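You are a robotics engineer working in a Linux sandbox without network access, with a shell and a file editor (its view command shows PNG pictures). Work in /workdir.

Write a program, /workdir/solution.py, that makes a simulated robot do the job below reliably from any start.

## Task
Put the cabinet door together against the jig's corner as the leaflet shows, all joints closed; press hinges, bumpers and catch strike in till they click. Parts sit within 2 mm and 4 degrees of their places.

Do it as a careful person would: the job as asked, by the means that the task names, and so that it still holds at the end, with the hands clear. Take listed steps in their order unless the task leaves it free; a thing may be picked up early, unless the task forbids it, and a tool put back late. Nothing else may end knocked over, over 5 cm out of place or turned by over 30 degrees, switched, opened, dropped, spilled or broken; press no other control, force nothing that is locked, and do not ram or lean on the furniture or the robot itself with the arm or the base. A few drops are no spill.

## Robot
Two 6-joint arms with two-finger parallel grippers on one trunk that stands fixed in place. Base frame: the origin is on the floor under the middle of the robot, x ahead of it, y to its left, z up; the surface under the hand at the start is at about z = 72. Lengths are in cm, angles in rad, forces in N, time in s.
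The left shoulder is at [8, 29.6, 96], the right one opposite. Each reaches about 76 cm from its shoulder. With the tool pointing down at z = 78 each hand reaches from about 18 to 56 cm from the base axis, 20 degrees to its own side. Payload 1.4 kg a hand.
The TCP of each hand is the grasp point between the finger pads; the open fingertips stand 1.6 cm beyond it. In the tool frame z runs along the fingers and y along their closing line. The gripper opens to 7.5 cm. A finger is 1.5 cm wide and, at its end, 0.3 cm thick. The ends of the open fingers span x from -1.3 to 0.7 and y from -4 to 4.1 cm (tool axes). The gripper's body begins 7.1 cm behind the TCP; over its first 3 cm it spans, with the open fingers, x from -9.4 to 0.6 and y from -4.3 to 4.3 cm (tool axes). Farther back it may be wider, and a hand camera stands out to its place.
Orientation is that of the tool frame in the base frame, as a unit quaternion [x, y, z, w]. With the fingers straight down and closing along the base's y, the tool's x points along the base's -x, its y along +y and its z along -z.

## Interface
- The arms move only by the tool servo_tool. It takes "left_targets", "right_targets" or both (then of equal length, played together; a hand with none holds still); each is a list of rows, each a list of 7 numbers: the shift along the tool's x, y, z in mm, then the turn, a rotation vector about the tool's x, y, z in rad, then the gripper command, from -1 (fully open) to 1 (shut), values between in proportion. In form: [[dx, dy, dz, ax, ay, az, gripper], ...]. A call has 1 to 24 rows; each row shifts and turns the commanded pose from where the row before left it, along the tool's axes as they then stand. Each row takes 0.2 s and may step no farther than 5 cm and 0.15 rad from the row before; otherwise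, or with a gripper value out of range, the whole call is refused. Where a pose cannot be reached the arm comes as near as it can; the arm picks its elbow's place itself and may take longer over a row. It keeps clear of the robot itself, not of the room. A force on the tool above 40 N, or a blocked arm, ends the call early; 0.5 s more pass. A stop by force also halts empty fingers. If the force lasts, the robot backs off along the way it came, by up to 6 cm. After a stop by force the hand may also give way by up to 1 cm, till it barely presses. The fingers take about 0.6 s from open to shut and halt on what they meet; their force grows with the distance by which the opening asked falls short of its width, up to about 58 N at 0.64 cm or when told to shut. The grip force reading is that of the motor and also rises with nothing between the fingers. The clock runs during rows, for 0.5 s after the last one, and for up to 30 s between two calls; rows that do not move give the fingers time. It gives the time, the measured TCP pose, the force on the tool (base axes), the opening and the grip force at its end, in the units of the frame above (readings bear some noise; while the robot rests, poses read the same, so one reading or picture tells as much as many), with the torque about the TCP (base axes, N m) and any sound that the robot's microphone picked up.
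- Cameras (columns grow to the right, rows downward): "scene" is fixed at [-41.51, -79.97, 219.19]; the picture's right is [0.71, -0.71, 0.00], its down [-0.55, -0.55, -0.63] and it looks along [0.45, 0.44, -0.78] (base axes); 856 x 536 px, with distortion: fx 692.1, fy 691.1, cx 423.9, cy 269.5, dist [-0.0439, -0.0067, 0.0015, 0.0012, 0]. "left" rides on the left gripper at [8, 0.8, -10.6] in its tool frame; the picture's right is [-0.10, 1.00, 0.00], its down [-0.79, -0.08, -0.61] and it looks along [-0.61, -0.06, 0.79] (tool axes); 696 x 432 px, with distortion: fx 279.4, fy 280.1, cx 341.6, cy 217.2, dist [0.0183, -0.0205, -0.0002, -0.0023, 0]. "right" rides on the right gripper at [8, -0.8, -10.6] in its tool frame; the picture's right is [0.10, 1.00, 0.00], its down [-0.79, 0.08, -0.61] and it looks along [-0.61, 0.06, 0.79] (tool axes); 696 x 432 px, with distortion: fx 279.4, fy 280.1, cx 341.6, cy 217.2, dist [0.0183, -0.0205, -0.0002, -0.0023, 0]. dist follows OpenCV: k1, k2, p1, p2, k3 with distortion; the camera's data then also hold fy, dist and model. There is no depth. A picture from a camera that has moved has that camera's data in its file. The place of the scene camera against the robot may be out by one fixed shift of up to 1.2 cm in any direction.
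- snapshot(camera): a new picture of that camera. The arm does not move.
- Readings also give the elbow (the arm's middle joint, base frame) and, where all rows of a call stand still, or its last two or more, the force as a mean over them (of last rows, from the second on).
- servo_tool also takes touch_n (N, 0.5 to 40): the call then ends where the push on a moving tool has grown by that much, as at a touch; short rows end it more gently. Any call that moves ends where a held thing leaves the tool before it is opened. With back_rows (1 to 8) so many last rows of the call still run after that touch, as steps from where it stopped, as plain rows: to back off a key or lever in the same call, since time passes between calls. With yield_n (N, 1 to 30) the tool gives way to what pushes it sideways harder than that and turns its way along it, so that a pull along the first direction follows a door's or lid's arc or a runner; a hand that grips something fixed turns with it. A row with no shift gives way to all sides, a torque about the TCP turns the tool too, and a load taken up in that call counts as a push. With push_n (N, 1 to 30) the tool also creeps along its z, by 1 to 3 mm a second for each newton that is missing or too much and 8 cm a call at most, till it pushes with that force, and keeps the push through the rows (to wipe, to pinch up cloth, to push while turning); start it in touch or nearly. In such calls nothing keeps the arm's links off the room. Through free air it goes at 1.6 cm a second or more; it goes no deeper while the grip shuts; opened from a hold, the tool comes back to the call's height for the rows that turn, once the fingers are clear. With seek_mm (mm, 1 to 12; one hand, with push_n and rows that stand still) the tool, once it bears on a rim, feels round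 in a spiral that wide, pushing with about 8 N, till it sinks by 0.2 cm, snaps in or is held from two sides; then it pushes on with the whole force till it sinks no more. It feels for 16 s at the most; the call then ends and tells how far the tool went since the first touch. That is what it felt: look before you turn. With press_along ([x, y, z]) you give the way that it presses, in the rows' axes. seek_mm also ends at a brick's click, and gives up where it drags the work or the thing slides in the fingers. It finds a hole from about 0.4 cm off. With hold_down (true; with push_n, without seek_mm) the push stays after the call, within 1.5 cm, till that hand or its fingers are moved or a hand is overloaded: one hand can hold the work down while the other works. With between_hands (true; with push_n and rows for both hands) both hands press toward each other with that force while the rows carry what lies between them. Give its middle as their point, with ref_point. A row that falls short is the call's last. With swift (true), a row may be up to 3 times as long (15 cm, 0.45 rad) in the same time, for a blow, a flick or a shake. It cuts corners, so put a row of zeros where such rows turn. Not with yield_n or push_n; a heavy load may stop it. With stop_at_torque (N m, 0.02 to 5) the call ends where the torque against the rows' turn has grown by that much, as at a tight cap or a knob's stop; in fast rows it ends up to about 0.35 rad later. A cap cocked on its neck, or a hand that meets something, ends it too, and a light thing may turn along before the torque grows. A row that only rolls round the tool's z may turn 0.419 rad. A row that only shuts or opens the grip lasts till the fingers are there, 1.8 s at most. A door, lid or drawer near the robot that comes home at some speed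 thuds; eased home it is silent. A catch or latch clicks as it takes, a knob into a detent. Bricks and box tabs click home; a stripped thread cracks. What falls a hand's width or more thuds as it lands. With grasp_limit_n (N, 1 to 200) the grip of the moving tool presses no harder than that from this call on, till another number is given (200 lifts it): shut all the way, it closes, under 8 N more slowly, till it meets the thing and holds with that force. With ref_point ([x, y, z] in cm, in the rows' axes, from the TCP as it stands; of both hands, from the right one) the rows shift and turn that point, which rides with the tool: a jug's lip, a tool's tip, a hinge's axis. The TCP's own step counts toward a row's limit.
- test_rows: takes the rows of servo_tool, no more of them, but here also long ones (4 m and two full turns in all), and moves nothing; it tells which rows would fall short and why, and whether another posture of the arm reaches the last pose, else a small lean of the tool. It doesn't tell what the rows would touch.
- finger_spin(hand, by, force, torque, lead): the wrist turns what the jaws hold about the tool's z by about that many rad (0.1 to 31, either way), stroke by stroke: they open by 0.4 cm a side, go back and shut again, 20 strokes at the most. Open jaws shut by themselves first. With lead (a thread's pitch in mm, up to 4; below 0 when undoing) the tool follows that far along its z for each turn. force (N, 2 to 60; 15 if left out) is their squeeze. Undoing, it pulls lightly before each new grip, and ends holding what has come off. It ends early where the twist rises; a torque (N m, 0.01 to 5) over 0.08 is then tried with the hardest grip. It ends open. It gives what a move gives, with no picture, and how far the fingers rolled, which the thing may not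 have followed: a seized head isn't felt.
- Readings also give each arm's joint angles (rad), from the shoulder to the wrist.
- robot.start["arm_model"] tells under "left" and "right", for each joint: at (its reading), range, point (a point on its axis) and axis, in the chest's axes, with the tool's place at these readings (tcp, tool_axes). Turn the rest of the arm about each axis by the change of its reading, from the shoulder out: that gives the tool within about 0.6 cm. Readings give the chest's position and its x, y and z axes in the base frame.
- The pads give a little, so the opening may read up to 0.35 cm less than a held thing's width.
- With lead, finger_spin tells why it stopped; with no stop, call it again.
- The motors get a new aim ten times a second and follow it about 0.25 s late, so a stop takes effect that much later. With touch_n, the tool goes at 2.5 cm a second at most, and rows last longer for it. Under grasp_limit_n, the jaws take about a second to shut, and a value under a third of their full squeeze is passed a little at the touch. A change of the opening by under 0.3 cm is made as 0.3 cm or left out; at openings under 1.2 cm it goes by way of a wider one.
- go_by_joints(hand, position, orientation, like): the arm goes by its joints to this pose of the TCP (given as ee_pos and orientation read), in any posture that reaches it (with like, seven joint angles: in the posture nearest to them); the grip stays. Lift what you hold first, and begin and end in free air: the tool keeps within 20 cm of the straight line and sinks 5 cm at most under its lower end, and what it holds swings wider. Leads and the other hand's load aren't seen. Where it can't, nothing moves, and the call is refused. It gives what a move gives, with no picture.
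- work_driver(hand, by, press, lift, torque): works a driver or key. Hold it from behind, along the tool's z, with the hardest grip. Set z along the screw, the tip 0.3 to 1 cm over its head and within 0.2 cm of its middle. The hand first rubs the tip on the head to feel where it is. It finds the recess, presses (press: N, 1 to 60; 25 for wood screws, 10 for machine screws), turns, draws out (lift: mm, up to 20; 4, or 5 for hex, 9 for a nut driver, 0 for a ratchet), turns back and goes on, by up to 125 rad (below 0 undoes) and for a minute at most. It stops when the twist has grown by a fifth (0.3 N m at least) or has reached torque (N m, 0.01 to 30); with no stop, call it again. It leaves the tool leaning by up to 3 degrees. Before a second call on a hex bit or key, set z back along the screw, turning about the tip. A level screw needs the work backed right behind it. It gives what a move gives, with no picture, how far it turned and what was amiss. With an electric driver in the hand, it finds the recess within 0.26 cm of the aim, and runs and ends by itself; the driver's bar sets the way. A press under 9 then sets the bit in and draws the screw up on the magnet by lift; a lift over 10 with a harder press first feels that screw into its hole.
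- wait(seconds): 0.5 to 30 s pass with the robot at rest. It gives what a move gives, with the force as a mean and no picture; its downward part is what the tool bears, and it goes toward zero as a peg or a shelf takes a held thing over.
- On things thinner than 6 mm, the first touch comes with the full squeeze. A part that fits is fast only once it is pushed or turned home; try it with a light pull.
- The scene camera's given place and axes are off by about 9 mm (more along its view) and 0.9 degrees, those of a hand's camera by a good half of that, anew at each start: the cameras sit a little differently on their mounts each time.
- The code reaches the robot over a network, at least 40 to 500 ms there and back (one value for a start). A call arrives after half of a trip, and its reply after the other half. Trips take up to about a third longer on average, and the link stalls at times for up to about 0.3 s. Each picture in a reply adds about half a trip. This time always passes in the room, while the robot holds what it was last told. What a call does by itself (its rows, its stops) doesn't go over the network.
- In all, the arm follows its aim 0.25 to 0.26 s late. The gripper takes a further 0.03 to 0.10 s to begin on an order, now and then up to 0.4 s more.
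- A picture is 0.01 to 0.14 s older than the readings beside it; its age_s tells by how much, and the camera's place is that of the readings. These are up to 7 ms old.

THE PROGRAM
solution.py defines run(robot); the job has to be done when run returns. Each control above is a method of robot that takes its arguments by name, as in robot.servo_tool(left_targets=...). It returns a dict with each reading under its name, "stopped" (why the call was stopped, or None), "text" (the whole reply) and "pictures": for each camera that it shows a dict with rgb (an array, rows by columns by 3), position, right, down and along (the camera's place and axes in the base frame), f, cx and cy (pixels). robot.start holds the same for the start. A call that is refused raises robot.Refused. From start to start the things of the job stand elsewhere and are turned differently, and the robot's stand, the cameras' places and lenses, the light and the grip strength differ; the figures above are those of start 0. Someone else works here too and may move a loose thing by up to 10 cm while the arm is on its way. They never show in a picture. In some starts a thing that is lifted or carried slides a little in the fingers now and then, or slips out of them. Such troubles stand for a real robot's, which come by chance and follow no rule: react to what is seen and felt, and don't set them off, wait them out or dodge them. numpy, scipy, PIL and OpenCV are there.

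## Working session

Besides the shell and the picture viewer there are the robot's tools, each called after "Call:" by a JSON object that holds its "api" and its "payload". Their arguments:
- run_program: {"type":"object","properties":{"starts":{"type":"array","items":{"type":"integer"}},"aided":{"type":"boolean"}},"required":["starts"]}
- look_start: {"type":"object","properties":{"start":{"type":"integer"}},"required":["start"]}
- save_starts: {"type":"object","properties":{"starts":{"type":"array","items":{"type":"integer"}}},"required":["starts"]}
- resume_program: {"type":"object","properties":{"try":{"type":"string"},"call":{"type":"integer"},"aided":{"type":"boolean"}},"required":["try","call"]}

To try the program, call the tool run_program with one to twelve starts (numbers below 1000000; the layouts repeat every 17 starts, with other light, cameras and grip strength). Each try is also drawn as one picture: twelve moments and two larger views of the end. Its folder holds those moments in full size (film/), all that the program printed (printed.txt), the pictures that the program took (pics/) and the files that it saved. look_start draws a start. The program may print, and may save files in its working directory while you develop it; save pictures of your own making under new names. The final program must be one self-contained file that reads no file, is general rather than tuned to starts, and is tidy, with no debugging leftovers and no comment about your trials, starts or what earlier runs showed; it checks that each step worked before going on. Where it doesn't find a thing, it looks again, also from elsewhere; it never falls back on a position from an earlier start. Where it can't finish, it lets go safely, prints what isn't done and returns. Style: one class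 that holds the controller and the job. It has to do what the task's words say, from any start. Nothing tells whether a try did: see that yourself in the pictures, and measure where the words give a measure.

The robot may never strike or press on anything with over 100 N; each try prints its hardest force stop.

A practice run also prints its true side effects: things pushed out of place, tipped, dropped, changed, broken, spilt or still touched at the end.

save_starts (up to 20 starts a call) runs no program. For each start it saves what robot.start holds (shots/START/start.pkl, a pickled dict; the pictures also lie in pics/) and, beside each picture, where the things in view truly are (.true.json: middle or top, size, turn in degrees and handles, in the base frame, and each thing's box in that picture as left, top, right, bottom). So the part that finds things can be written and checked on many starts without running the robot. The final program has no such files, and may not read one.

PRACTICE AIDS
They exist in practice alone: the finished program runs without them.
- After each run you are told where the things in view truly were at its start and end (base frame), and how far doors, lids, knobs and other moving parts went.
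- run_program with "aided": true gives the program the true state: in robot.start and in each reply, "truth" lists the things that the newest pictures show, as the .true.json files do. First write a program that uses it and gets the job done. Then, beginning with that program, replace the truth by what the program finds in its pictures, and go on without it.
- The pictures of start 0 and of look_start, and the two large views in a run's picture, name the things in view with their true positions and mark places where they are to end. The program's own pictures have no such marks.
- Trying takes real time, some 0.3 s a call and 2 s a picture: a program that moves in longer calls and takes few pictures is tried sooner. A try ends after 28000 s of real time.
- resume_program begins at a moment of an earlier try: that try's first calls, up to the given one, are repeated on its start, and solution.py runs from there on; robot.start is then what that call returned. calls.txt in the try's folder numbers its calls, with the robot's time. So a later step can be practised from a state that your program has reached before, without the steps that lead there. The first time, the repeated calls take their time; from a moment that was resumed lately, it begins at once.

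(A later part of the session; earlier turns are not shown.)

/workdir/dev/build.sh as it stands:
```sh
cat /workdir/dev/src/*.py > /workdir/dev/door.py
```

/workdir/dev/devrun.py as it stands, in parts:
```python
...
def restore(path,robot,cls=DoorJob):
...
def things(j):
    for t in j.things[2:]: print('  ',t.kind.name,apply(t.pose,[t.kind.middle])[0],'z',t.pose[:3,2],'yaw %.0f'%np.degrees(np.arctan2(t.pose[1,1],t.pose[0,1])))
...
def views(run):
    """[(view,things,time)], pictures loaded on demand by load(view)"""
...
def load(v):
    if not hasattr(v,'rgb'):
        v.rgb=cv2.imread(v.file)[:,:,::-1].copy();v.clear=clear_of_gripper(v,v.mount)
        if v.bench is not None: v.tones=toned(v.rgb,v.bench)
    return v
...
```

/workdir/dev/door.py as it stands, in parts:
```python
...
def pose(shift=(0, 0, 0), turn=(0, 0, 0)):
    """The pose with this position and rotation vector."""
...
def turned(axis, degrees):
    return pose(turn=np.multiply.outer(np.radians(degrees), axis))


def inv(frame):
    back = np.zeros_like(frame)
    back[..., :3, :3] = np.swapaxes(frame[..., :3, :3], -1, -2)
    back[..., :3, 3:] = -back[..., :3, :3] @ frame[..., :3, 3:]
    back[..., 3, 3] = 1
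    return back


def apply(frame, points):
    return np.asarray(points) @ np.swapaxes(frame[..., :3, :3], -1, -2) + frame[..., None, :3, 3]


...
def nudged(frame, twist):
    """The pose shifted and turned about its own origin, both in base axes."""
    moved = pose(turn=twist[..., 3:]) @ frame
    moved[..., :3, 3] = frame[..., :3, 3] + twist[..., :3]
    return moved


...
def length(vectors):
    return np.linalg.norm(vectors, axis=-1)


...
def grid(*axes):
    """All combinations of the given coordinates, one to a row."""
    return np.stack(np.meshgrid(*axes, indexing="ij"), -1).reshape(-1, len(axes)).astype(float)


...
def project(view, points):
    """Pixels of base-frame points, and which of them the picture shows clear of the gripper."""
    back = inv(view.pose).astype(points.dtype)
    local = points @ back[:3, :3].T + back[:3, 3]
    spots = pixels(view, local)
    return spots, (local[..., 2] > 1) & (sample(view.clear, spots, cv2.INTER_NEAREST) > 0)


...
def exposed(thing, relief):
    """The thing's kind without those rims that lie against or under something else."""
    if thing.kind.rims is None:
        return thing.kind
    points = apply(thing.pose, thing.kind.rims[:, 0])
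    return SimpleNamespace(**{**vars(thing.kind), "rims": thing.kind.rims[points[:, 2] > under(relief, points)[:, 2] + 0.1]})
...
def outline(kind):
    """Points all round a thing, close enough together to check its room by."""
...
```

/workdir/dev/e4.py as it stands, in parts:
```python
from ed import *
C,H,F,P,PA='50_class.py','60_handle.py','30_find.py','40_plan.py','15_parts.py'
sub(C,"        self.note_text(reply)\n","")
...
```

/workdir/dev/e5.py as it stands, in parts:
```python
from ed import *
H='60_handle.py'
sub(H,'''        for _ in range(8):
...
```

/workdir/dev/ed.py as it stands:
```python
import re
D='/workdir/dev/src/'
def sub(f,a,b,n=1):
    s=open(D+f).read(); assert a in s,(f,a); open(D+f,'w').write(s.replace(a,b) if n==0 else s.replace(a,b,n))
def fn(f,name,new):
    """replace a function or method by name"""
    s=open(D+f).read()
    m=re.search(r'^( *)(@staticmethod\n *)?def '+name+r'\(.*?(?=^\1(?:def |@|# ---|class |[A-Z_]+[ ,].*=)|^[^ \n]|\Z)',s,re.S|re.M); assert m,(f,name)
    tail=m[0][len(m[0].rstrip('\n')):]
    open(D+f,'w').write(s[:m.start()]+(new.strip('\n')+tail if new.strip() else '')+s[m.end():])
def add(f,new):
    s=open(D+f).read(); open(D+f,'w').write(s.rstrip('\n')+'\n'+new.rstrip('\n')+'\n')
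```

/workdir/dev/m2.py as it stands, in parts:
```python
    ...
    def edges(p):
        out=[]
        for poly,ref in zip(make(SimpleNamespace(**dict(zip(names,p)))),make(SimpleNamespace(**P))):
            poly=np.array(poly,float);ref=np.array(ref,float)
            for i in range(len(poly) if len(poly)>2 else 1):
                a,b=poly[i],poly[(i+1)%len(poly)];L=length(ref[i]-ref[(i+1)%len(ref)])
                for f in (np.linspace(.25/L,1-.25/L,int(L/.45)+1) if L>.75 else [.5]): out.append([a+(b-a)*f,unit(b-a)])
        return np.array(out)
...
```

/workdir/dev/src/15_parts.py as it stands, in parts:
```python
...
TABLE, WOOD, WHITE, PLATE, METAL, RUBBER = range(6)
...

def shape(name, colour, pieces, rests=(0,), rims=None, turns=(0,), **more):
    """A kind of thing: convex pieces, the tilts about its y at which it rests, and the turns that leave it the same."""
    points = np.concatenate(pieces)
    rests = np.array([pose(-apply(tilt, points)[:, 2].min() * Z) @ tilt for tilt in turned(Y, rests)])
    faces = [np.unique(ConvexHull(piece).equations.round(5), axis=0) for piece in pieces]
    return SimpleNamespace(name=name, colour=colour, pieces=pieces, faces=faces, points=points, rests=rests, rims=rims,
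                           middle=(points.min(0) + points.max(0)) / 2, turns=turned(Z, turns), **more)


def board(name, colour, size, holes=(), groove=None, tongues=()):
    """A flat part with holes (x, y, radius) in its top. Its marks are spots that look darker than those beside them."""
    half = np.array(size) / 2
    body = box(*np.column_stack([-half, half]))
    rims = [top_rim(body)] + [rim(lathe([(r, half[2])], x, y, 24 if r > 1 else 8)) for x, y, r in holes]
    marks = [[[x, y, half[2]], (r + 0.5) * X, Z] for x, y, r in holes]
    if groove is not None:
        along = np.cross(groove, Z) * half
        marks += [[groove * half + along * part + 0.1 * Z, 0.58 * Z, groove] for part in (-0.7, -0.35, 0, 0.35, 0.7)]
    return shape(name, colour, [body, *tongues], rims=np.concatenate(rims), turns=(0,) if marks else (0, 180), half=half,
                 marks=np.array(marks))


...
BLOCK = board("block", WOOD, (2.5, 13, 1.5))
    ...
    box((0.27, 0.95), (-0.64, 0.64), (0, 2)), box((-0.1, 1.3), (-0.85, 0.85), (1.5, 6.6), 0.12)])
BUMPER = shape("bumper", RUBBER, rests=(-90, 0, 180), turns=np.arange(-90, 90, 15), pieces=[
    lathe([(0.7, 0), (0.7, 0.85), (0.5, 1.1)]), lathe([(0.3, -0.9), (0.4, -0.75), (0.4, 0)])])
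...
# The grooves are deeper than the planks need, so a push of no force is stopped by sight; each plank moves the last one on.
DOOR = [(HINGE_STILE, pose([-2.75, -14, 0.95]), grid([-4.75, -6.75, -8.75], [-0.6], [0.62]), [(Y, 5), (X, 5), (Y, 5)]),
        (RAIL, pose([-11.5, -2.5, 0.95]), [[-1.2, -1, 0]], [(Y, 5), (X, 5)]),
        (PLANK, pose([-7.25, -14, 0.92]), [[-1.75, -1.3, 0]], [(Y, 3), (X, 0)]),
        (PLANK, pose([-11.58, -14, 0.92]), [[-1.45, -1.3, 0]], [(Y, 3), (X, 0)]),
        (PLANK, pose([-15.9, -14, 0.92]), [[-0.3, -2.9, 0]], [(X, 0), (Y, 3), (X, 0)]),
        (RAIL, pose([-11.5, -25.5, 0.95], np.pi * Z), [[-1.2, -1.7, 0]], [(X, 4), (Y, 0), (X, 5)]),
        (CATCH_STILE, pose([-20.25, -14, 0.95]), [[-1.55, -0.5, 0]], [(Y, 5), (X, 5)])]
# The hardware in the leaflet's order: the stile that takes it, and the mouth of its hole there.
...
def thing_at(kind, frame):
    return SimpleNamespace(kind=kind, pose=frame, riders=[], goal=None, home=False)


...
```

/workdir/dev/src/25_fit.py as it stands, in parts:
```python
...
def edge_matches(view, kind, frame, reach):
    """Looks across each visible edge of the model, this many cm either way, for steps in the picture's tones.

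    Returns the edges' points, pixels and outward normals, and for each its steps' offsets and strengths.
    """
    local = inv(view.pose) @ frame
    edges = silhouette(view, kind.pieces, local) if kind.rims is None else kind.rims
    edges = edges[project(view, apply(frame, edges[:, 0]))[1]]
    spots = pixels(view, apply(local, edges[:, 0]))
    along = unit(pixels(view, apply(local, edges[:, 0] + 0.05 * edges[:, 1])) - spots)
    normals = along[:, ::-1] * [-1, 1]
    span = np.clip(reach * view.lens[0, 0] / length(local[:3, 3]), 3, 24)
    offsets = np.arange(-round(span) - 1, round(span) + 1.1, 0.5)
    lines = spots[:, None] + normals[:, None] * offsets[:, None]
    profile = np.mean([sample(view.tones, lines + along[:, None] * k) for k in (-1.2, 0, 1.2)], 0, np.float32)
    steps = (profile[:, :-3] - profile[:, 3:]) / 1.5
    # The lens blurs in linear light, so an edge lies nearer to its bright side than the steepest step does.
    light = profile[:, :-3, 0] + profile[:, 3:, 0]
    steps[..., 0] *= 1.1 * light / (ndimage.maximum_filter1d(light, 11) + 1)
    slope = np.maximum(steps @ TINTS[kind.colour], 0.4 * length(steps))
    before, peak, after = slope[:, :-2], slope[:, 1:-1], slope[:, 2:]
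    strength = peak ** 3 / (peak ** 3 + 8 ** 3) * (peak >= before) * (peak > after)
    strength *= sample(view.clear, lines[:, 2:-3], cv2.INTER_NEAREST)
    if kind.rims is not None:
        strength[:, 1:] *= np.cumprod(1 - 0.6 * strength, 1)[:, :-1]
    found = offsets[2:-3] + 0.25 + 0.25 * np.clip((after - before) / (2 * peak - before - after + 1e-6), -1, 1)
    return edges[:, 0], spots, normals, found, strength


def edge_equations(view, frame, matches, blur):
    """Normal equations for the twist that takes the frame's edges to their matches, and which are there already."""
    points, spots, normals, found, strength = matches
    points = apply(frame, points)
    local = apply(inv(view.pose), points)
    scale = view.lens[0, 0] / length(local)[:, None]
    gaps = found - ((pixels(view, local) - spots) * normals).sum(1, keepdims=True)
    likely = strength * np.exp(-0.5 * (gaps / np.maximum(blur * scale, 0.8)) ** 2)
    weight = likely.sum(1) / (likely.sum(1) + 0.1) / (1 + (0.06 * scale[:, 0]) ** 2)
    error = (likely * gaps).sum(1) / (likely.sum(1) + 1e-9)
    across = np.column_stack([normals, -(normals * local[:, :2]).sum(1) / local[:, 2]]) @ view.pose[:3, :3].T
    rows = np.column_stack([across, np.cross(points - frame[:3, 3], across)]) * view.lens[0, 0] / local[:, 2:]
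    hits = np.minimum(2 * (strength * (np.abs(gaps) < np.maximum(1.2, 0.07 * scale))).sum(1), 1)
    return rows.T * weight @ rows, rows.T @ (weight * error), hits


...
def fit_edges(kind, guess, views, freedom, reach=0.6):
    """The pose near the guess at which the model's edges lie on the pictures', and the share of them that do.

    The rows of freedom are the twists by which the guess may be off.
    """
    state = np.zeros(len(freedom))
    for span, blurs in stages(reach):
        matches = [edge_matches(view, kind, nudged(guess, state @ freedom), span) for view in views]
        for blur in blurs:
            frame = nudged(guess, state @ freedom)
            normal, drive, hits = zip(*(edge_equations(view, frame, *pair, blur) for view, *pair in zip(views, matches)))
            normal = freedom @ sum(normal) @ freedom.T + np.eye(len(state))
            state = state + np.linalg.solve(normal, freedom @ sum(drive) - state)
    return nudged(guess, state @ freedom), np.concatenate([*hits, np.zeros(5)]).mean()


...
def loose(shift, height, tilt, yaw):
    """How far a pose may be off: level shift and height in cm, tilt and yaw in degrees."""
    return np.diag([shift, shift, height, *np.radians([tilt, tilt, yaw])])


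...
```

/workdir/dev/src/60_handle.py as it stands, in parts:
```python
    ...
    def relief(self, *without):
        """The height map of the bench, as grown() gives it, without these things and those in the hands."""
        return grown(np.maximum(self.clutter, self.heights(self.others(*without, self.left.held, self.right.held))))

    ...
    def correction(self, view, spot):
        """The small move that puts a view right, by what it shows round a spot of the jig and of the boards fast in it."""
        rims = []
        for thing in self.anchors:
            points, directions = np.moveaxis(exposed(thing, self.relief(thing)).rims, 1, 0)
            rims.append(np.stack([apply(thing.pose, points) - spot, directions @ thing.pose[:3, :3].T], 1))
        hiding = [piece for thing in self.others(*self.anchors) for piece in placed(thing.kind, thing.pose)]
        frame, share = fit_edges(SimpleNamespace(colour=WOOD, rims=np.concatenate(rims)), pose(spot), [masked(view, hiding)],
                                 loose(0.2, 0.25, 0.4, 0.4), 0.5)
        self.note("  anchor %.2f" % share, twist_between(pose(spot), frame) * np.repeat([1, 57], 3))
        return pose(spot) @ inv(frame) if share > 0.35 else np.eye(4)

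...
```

```bash
cd /workdir/dev; cat > e6.py <<'E'
from ed import *
sub('15_parts.py','def shape(name, colour, pieces, rests=(0,), rims=None, turns=(0,), **more):','def shape(name, colour, pieces, rests=(0,), rims=None, turns=(0,), lengthwise=0 * X, **more):')
sub('15_parts.py','middle=(points.min(0) + points.max(0)) / 2, turns=turned(Z, turns), **more)','middle=(points.min(0) + points.max(0)) / 2, turns=turned(Z, turns), lengthwise=lengthwise, **more)')
sub('15_parts.py','''                 marks=np.array(marks))''','''                 marks=np.array(marks), lengthwise=np.eye(3)[half.argmax()])''')
sub('15_parts.py','grid([-4.75, -6.75, -8.75], [-0.6], [0.62])','grid([-4.75, -6.75, -8.75], [-1.4], [0.62])')
sub('15_parts.py','[[-1.2, -1, 0]]','[[-1.8, -1, 0]]')
sub('15_parts.py','[[-1.75, -1.3, 0]]','[[-1.75, -2.6, 0]]')
sub('15_parts.py','[[-1.45, -1.3, 0]]','[[-1.45, -2.6, 0]]')
sub('15_parts.py','pose([-11.5, -25.5, 0.95], np.pi * Z), [[-1.2, -1.7, 0]]','pose([-11.5, -25.6, 0.95], np.pi * Z), [[-1.7, -1.6, 0]]')
sub('15_parts.py','[[-1.55, -0.5, 0]]','[[-1.55, -1.3, 0]]')
sub('15_parts.py','rests=(-90, 0, 180), turns','rests=(-90, 180, 0), turns')
sub('15_parts.py','riders=[], goal=None, home=False)','riders=[], tried=[], goal=None, home=False)')
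sub('25_fit.py',"Returns the edges' points, pixels and outward normals,","Returns the edges, their pixels and outward normals,")
sub('25_fit.py','return edges[:, 0], spots, normals, found, strength','return edges, spots, normals, found, strength')
sub('25_fit.py','''    points, spots, normals, found, strength = matches
    points = apply(frame, points)''','''    edges, spots, normals, found, strength = matches
    points = apply(frame, edges[:, 0])''')
sub('25_fit.py','''    The rows of freedom are the twists by which the guess may be off.
''','''    The rows of freedom are the twists by which the guess may be off. A board's long sides fit even where it has slid
    along them, so the share is no more than its ends and holes allow.
''')
sub('25_fit.py','''    return nudged(guess, state @ freedom), np.concatenate([*hits, np.zeros(5)]).mean()''','''    hits, edges = np.concatenate(hits), np.concatenate([match[0] for match in matches])
    ends = hits[np.abs(edges[:, 1] @ kind.lengthwise) < 0.7]
    return nudged(guess, state @ freedom), min(hits.sum() / (len(hits) + 5), 0.2 + (ends.sum() + 1) / (len(ends) + 1))''')
sub('60_handle.py','SimpleNamespace(colour=WOOD, rims=np.concatenate(rims))','SimpleNamespace(colour=WOOD, rims=np.concatenate(rims), lengthwise=0 * X)')
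E
python3 e6.py; sh build.sh
cat > s1.py <<'E'
# board refits in all views: old share, new share
from devrun import *
import collections
for run in sys.argv[1:]:
    j=restore(f'/workdir/runs/{run}/ck_cal.pkl',None); out=[]
    for v in views(run):
        if v.bench is None or v.time<j.reply['time']: continue
        j.things=v.things; tool=v.pose@inv(v.mount)
        c=[t for t in v.things[2:] if t.kind.rims is not None and t.kind is not BLOCK and not t.home]
        if not c: continue
        t=min(c,key=lambda t:length(apply(t.pose,outline(t.kind))-tool[:3,3]).min())
        if length(apply(t.pose,outline(t.kind))-tool[:3,3]).min()>9: continue
        load(v); k=exposed(t,j.relief(t)); k0=SimpleNamespace(**{**vars(k),'lengthwise':0*X})
        f,s=fit_edges(k,t.pose,[v],loose(.6,.2,0.5,4)); f,s0=fit_edges(k0,t.pose,[v],loose(.6,.2,0.5,4))
        e=k.rims[project(v,apply(f,k.rims[:,0]))[1]]; n=(np.abs(e[:,1]@k.lengthwise)<.7).sum()
        out.append((v.time,t.kind.name,s0,s,n)); del v.rgb,v.tones,v.clear
    print(run,len(out),'| '.join('%.0f %s %.2f>%.2f n%d'%o for o in out if o[3]<min(.6,o[2]-.01) or o[4]<4))
E
python3 s1.py 040_start51 040_start54 040_start55 040_start56 & python3 s1.py 040_start57 040_start63 040_start65 040_start67; wait
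```

```text
040_start57 51 669 plank 0.90>0.90 n0| 676 plank 0.92>0.92 n0| 730 plank 0.77>0.77 n0| 743 plank 0.84>0.84 n0| 830 plank 0.84>0.84 n2| 840 plank 0.72>0.72 n0| 946 plank 0.83>0.83 n3| 958 plank 0.79>0.79 n0| 1010 plank 0.77>0.77 n0
040_start63 54 576 plank 0.86>0.86 n3| 589 plank 0.78>0.78 n0| 644 plank 0.94>0.94 n0| 680 plank 0.88>0.88 n0| 757 plank 0.82>0.82 n3| 800 plank 0.81>0.81 n0
040_start65 6 338 hinge stile 0.58>0.40 n43| 348 hinge stile 0.43>0.34 n30
040_start67 54 695 plank 0.75>0.75 n0| 792 plank 0.66>0.66 n0| 877 plank 0.84>0.84 n0
040_start51 53 524 plank 0.78>0.78 n0| 554 plank 0.91>0.91 n0| 560 plank 0.90>0.90 n0| 645 plank 0.62>0.30 n10| 657 plank 0.47>0.31 n10| 745 plank 0.68>0.68 n0| 756 plank 0.82>0.82 n0
040_start54 51 605 plank 0.74>0.29 n10| 616 plank 0.81>0.31 n8| 633 plank 0.24>0.24 n0| 654 plank 0.70>0.33 n7| 664 plank 0.70>0.30 n9| 722 plank 0.94>0.94 n0| 770 plank 0.92>0.92 n0| 792 plank 0.74>0.74 n0| 861 plank 0.84>0.84 n0| 881 plank 0.67>0.67 n0| 945 plank 0.89>0.89 n0| 964 plank 0.91>0.91 n2| 1011 plank 0.87>0.87 n0| 1030 plank 0.88>0.88 n0| 1091 plank 0.89>0.89 n0| 1110 plank 0.88>0.88 n0| 1163 plank 0.84>0.84 n0| 1183 plank 0.80>0.80 n0| 1249 plank 0.80>0.80 n0| 1268 plank 0.78>0.78 n0| 1320 plank 0.88>0.88 n0| 1332 plank 0.52>0.52 n0
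040_start55 56 432 plank 0.92>0.92 n1| 735 plank 0.89>0.89 n0| 742 plank 0.92>0.92 n0| 796 plank 0.75>0.75 n0| 806 plank 0.73>0.73 n0| 833 plank 0.46>0.46 n0| 874 plank 0.89>0.89 n0| 882 plank 0.92>0.92 n0| 939 plank 0.91>0.91 n0| 949 plank 0.80>0.80 n0| 1006 plank 0.63>0.63 n3| 1015 plank 0.81>0.81 n3| 1068 plank 0.73>0.73 n0
040_start56 51 460 rail 0.91>0.91 n3| 487 plank 0.78>0.48 n10| 543 plank 0.78>0.78 n0| 637 plank 0.82>0.82 n0| 648 plank 0.60>0.60 n0| 705 plank 0.91>0.91 n3| 755 plank 0.62>0.62 n0| 762 plank 0.79>0.79 n0
```

```bash
cd /workdir/dev; wc -l src/*; cat build.sh; cat ed.py; cat devrun.py
```

```text
    81 src/00_head.py
   155 src/10_robot.py
   117 src/15_parts.py
   247 src/20_pictures.py
   124 src/25_fit.py
   246 src/30_find.py
   189 src/40_plan.py
   200 src/50_class.py
   773 src/60_handle.py
     4 src/99_run.py
  2136 total
cat /workdir/dev/src/*.py > /workdir/dev/door.py
import re
D='/workdir/dev/src/'
def sub(f,a,b,n=1):
    s=open(D+f).read(); assert a in s,(f,a); open(D+f,'w').write(s.replace(a,b) if n==0 else s.replace(a,b,n))
def fn(f,name,new):
    """replace a function or method by name"""
    s=open(D+f).read()
    m=re.search(r'^( *)(@staticmethod\n *)?def '+name+r'\(.*?(?=^\1(?:def |@|# ---|class |[A-Z_]+[ ,].*=)|^[^ \n]|\Z)',s,re.S|re.M); assert m,(f,name)
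    tail=m[0][len(m[0].rstrip('\n')):]
    open(D+f,'w').write(s[:m.start()]+(new.strip('\n')+tail if new.strip() else '')+s[m.end():])
def add(f,new):
    s=open(D+f).read(); open(D+f,'w').write(s.rstrip('\n')+'\n'+new.rstrip('\n')+'\n')
import os; os.environ['OPENBLAS_NUM_THREADS']='1'
import pickle,time,sys,io,json,zlib
import numpy as np,cv2
cv2.setNumThreads(1)
import door
from door import *
np.set_printoptions(precision=2,suppress=True,linewidth=220)
KINDS={v.name:v for v in vars(door).values() if isinstance(v,SimpleNamespace) and hasattr(v,'pieces')}
T0=time.time();LIMIT=[8500]
class Late(BaseException): pass
class Rec:
    def __init__(s,robot,n=0):
        s._r=robot; s.start=robot.start; s.Refused=robot.Refused; s.n=n; s.log=[]
    def __getattr__(s,name):
        f=getattr(s._r,name)
        def g(**kw):
            if time.time()-T0>LIMIT[0]: LIMIT[0]=1e9; raise Late
            r=f(**kw); s.n+=1
            odd=[l for l in r.get('text','').partition('chest axes')[2].split('\n')[1:] if l and not l.startswith('stops so far')]
            if odd: print('  [%s] TEXT'%r.get('time'),' | '.join(odd)[:300])
            return r
        return g
class P(pickle.Pickler):
    def persistent_id(s,o):
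        if isinstance(o,SimpleNamespace) and hasattr(o,'pieces') and KINDS.get(getattr(o,'name',0)) is o: return o.name
        if isinstance(o,Rec): return 'robot'
class U(pickle.Unpickler):
    def persistent_load(s,i): return None if i=='robot' else KINDS[i]
def dump(o,f):
    with open(f,'wb') as h: P(h).dump(o)
def undump(f): return U(open(f,'rb')).load()
def save(job,name):
    d=dict(job.__dict__); d.pop('troubles'); d['reply']={k:v for k,v in d['reply'].items() if k!='pictures'}
    if name!='cal':
        for a in job.arms: a.views=[]
    dump((job.robot.n,d),f'ck_{name}.pkl'); print('CHECKPOINT',name,'call',job.robot.n,'t',job.reply.get('time'))
def restore(path,robot,cls=DoorJob):
    n,d=undump(path); job=cls.__new__(cls); job.__dict__.update(d); job.robot=Rec(robot,n) if robot is not None else None
    for a in job.arms:
        for k,v in dict(force=np.zeros(3),point=FINGERTIP,origin=None).items(): a.__dict__.setdefault(k,v)
    job.__dict__.setdefault('clicks',0)
    job.__dict__.setdefault('anchors',job.things[:1])
    for t in job.things: t.__dict__.setdefault('riders',[]); t.__dict__.setdefault('home',False)
    for t in job.things:
        if 'goal' not in t.__dict__: t.goal=min((g for k,g,_,_ in DOOR if k is t.kind),key=lambda g:length((g-t.pose)[:3,3]),default=None) if t.home else None
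    job.troubles=(RuntimeError,ValueError,cv2.error)+((robot.Refused,) if robot is not None else ())
    if robot is not None: job.read(robot.start)
    return job
def layout(robot):
    """which of the 17 layouts, by the folder's name"""
    i=int(os.getcwd().split('start')[-1])%17
    return i,pickle.load(open('/workdir/dev/lay.pkl','rb'))[i]
def things(j):
    for t in j.things[2:]: print('  ',t.kind.name,apply(t.pose,[t.kind.middle])[0],'z',t.pose[:3,2],'yaw %.0f'%np.degrees(np.arctan2(t.pose[1,1],t.pose[0,1])))
def door7(robot):
    j=restore('/workdir/runs/022_start7/ck_d.pkl',robot);k=restore('/workdir/runs/025_start7/ck_cal.pkl',None)
    j.wall=k.wall;j.clutter=k.clutter;j.things+=[t for t in k.things if t.kind.rims is None]
    j.all(CATCH_STILE)[0].pose=pose([-20.25,-14,.95]);j.all(HINGE_STILE)[0].pose=pose([-2.75,-14,.95])
    return j
def ck(j,name): j.read(j.robot.wait(seconds=.5)); save(j,name)
def keep(j):
    """keeps the data of all views; the pictures are in pics/"""
    snap=DoorJob.snapshot
    def s(self,arm):
        v=snap(self,arm)
        with open('views.pkl','ab') as h: P(h).dump(({k:x for k,x in vars(v).items() if k not in('rgb','tones','clear')},arm.bench,arm.mount,[(t.kind,t.pose.copy(),t.home) for t in self.things],self.reply['time']))
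        return v
    DoorJob.snapshot=s
    def note(self,*w):
        print(f"[{self.reply['time']:.0f}]",*w)
        if w[0]=='FAILED' and 'RuntimeError' not in w[1]: traceback.print_exc(file=sys.stdout)
    DoorJob.note=note
    DoorJob.checkpoint=lambda self,name:(ck(self,name),print('  cpu %.0f rss %d'%(time.process_time(),resource.getrusage(0).ru_maxrss//1024)),things(self) if name in('cal','x') else 0,traceback.print_exc(file=sys.stdout) if name=='x' else 0)
import resource,glob,traceback
def views(run):
    """[(view,things,time)], pictures loaded on demand by load(view)"""
    out=[];h=open(f'/workdir/runs/{run}/views.pkl','rb')
    pics=sorted(glob.glob(f'/workdir/runs/{run}/pics/*.png'),key=lambda f:int(f.split('/')[-1].split('_')[0]))
    while True:
        try: d,bench,mount,ts,t=U(h).load()
        except EOFError: break
        v=SimpleNamespace(**d,bench=bench,mount=mount,time=t,things=[SimpleNamespace(kind=k,pose=f,home=o,riders=[]) for k,f,o in ts]);out.append(v)
    for v,f in zip(out[::-1],pics[::-1]): v.file=f
    return out
def load(v):
    if not hasattr(v,'rgb'):
        v.rgb=cv2.imread(v.file)[:,:,::-1].copy();v.clear=clear_of_gripper(v,v.mount)
        if v.bench is not None: v.tones=toned(v.rgb,v.bench)
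    return v
def whole(robot):
    j=DoorJob(Rec(robot)); keep(j)
    try: j.run()
    except (Exception,Late):
        traceback.print_exc(file=sys.stdout); ck(j,'crash')
    print('\n'*40+'END cpu %.0f wall %.0f'%(time.process_time(),time.time()-T0),'home',''.join(t.kind.name[0] for t in j.things if t.home))
```

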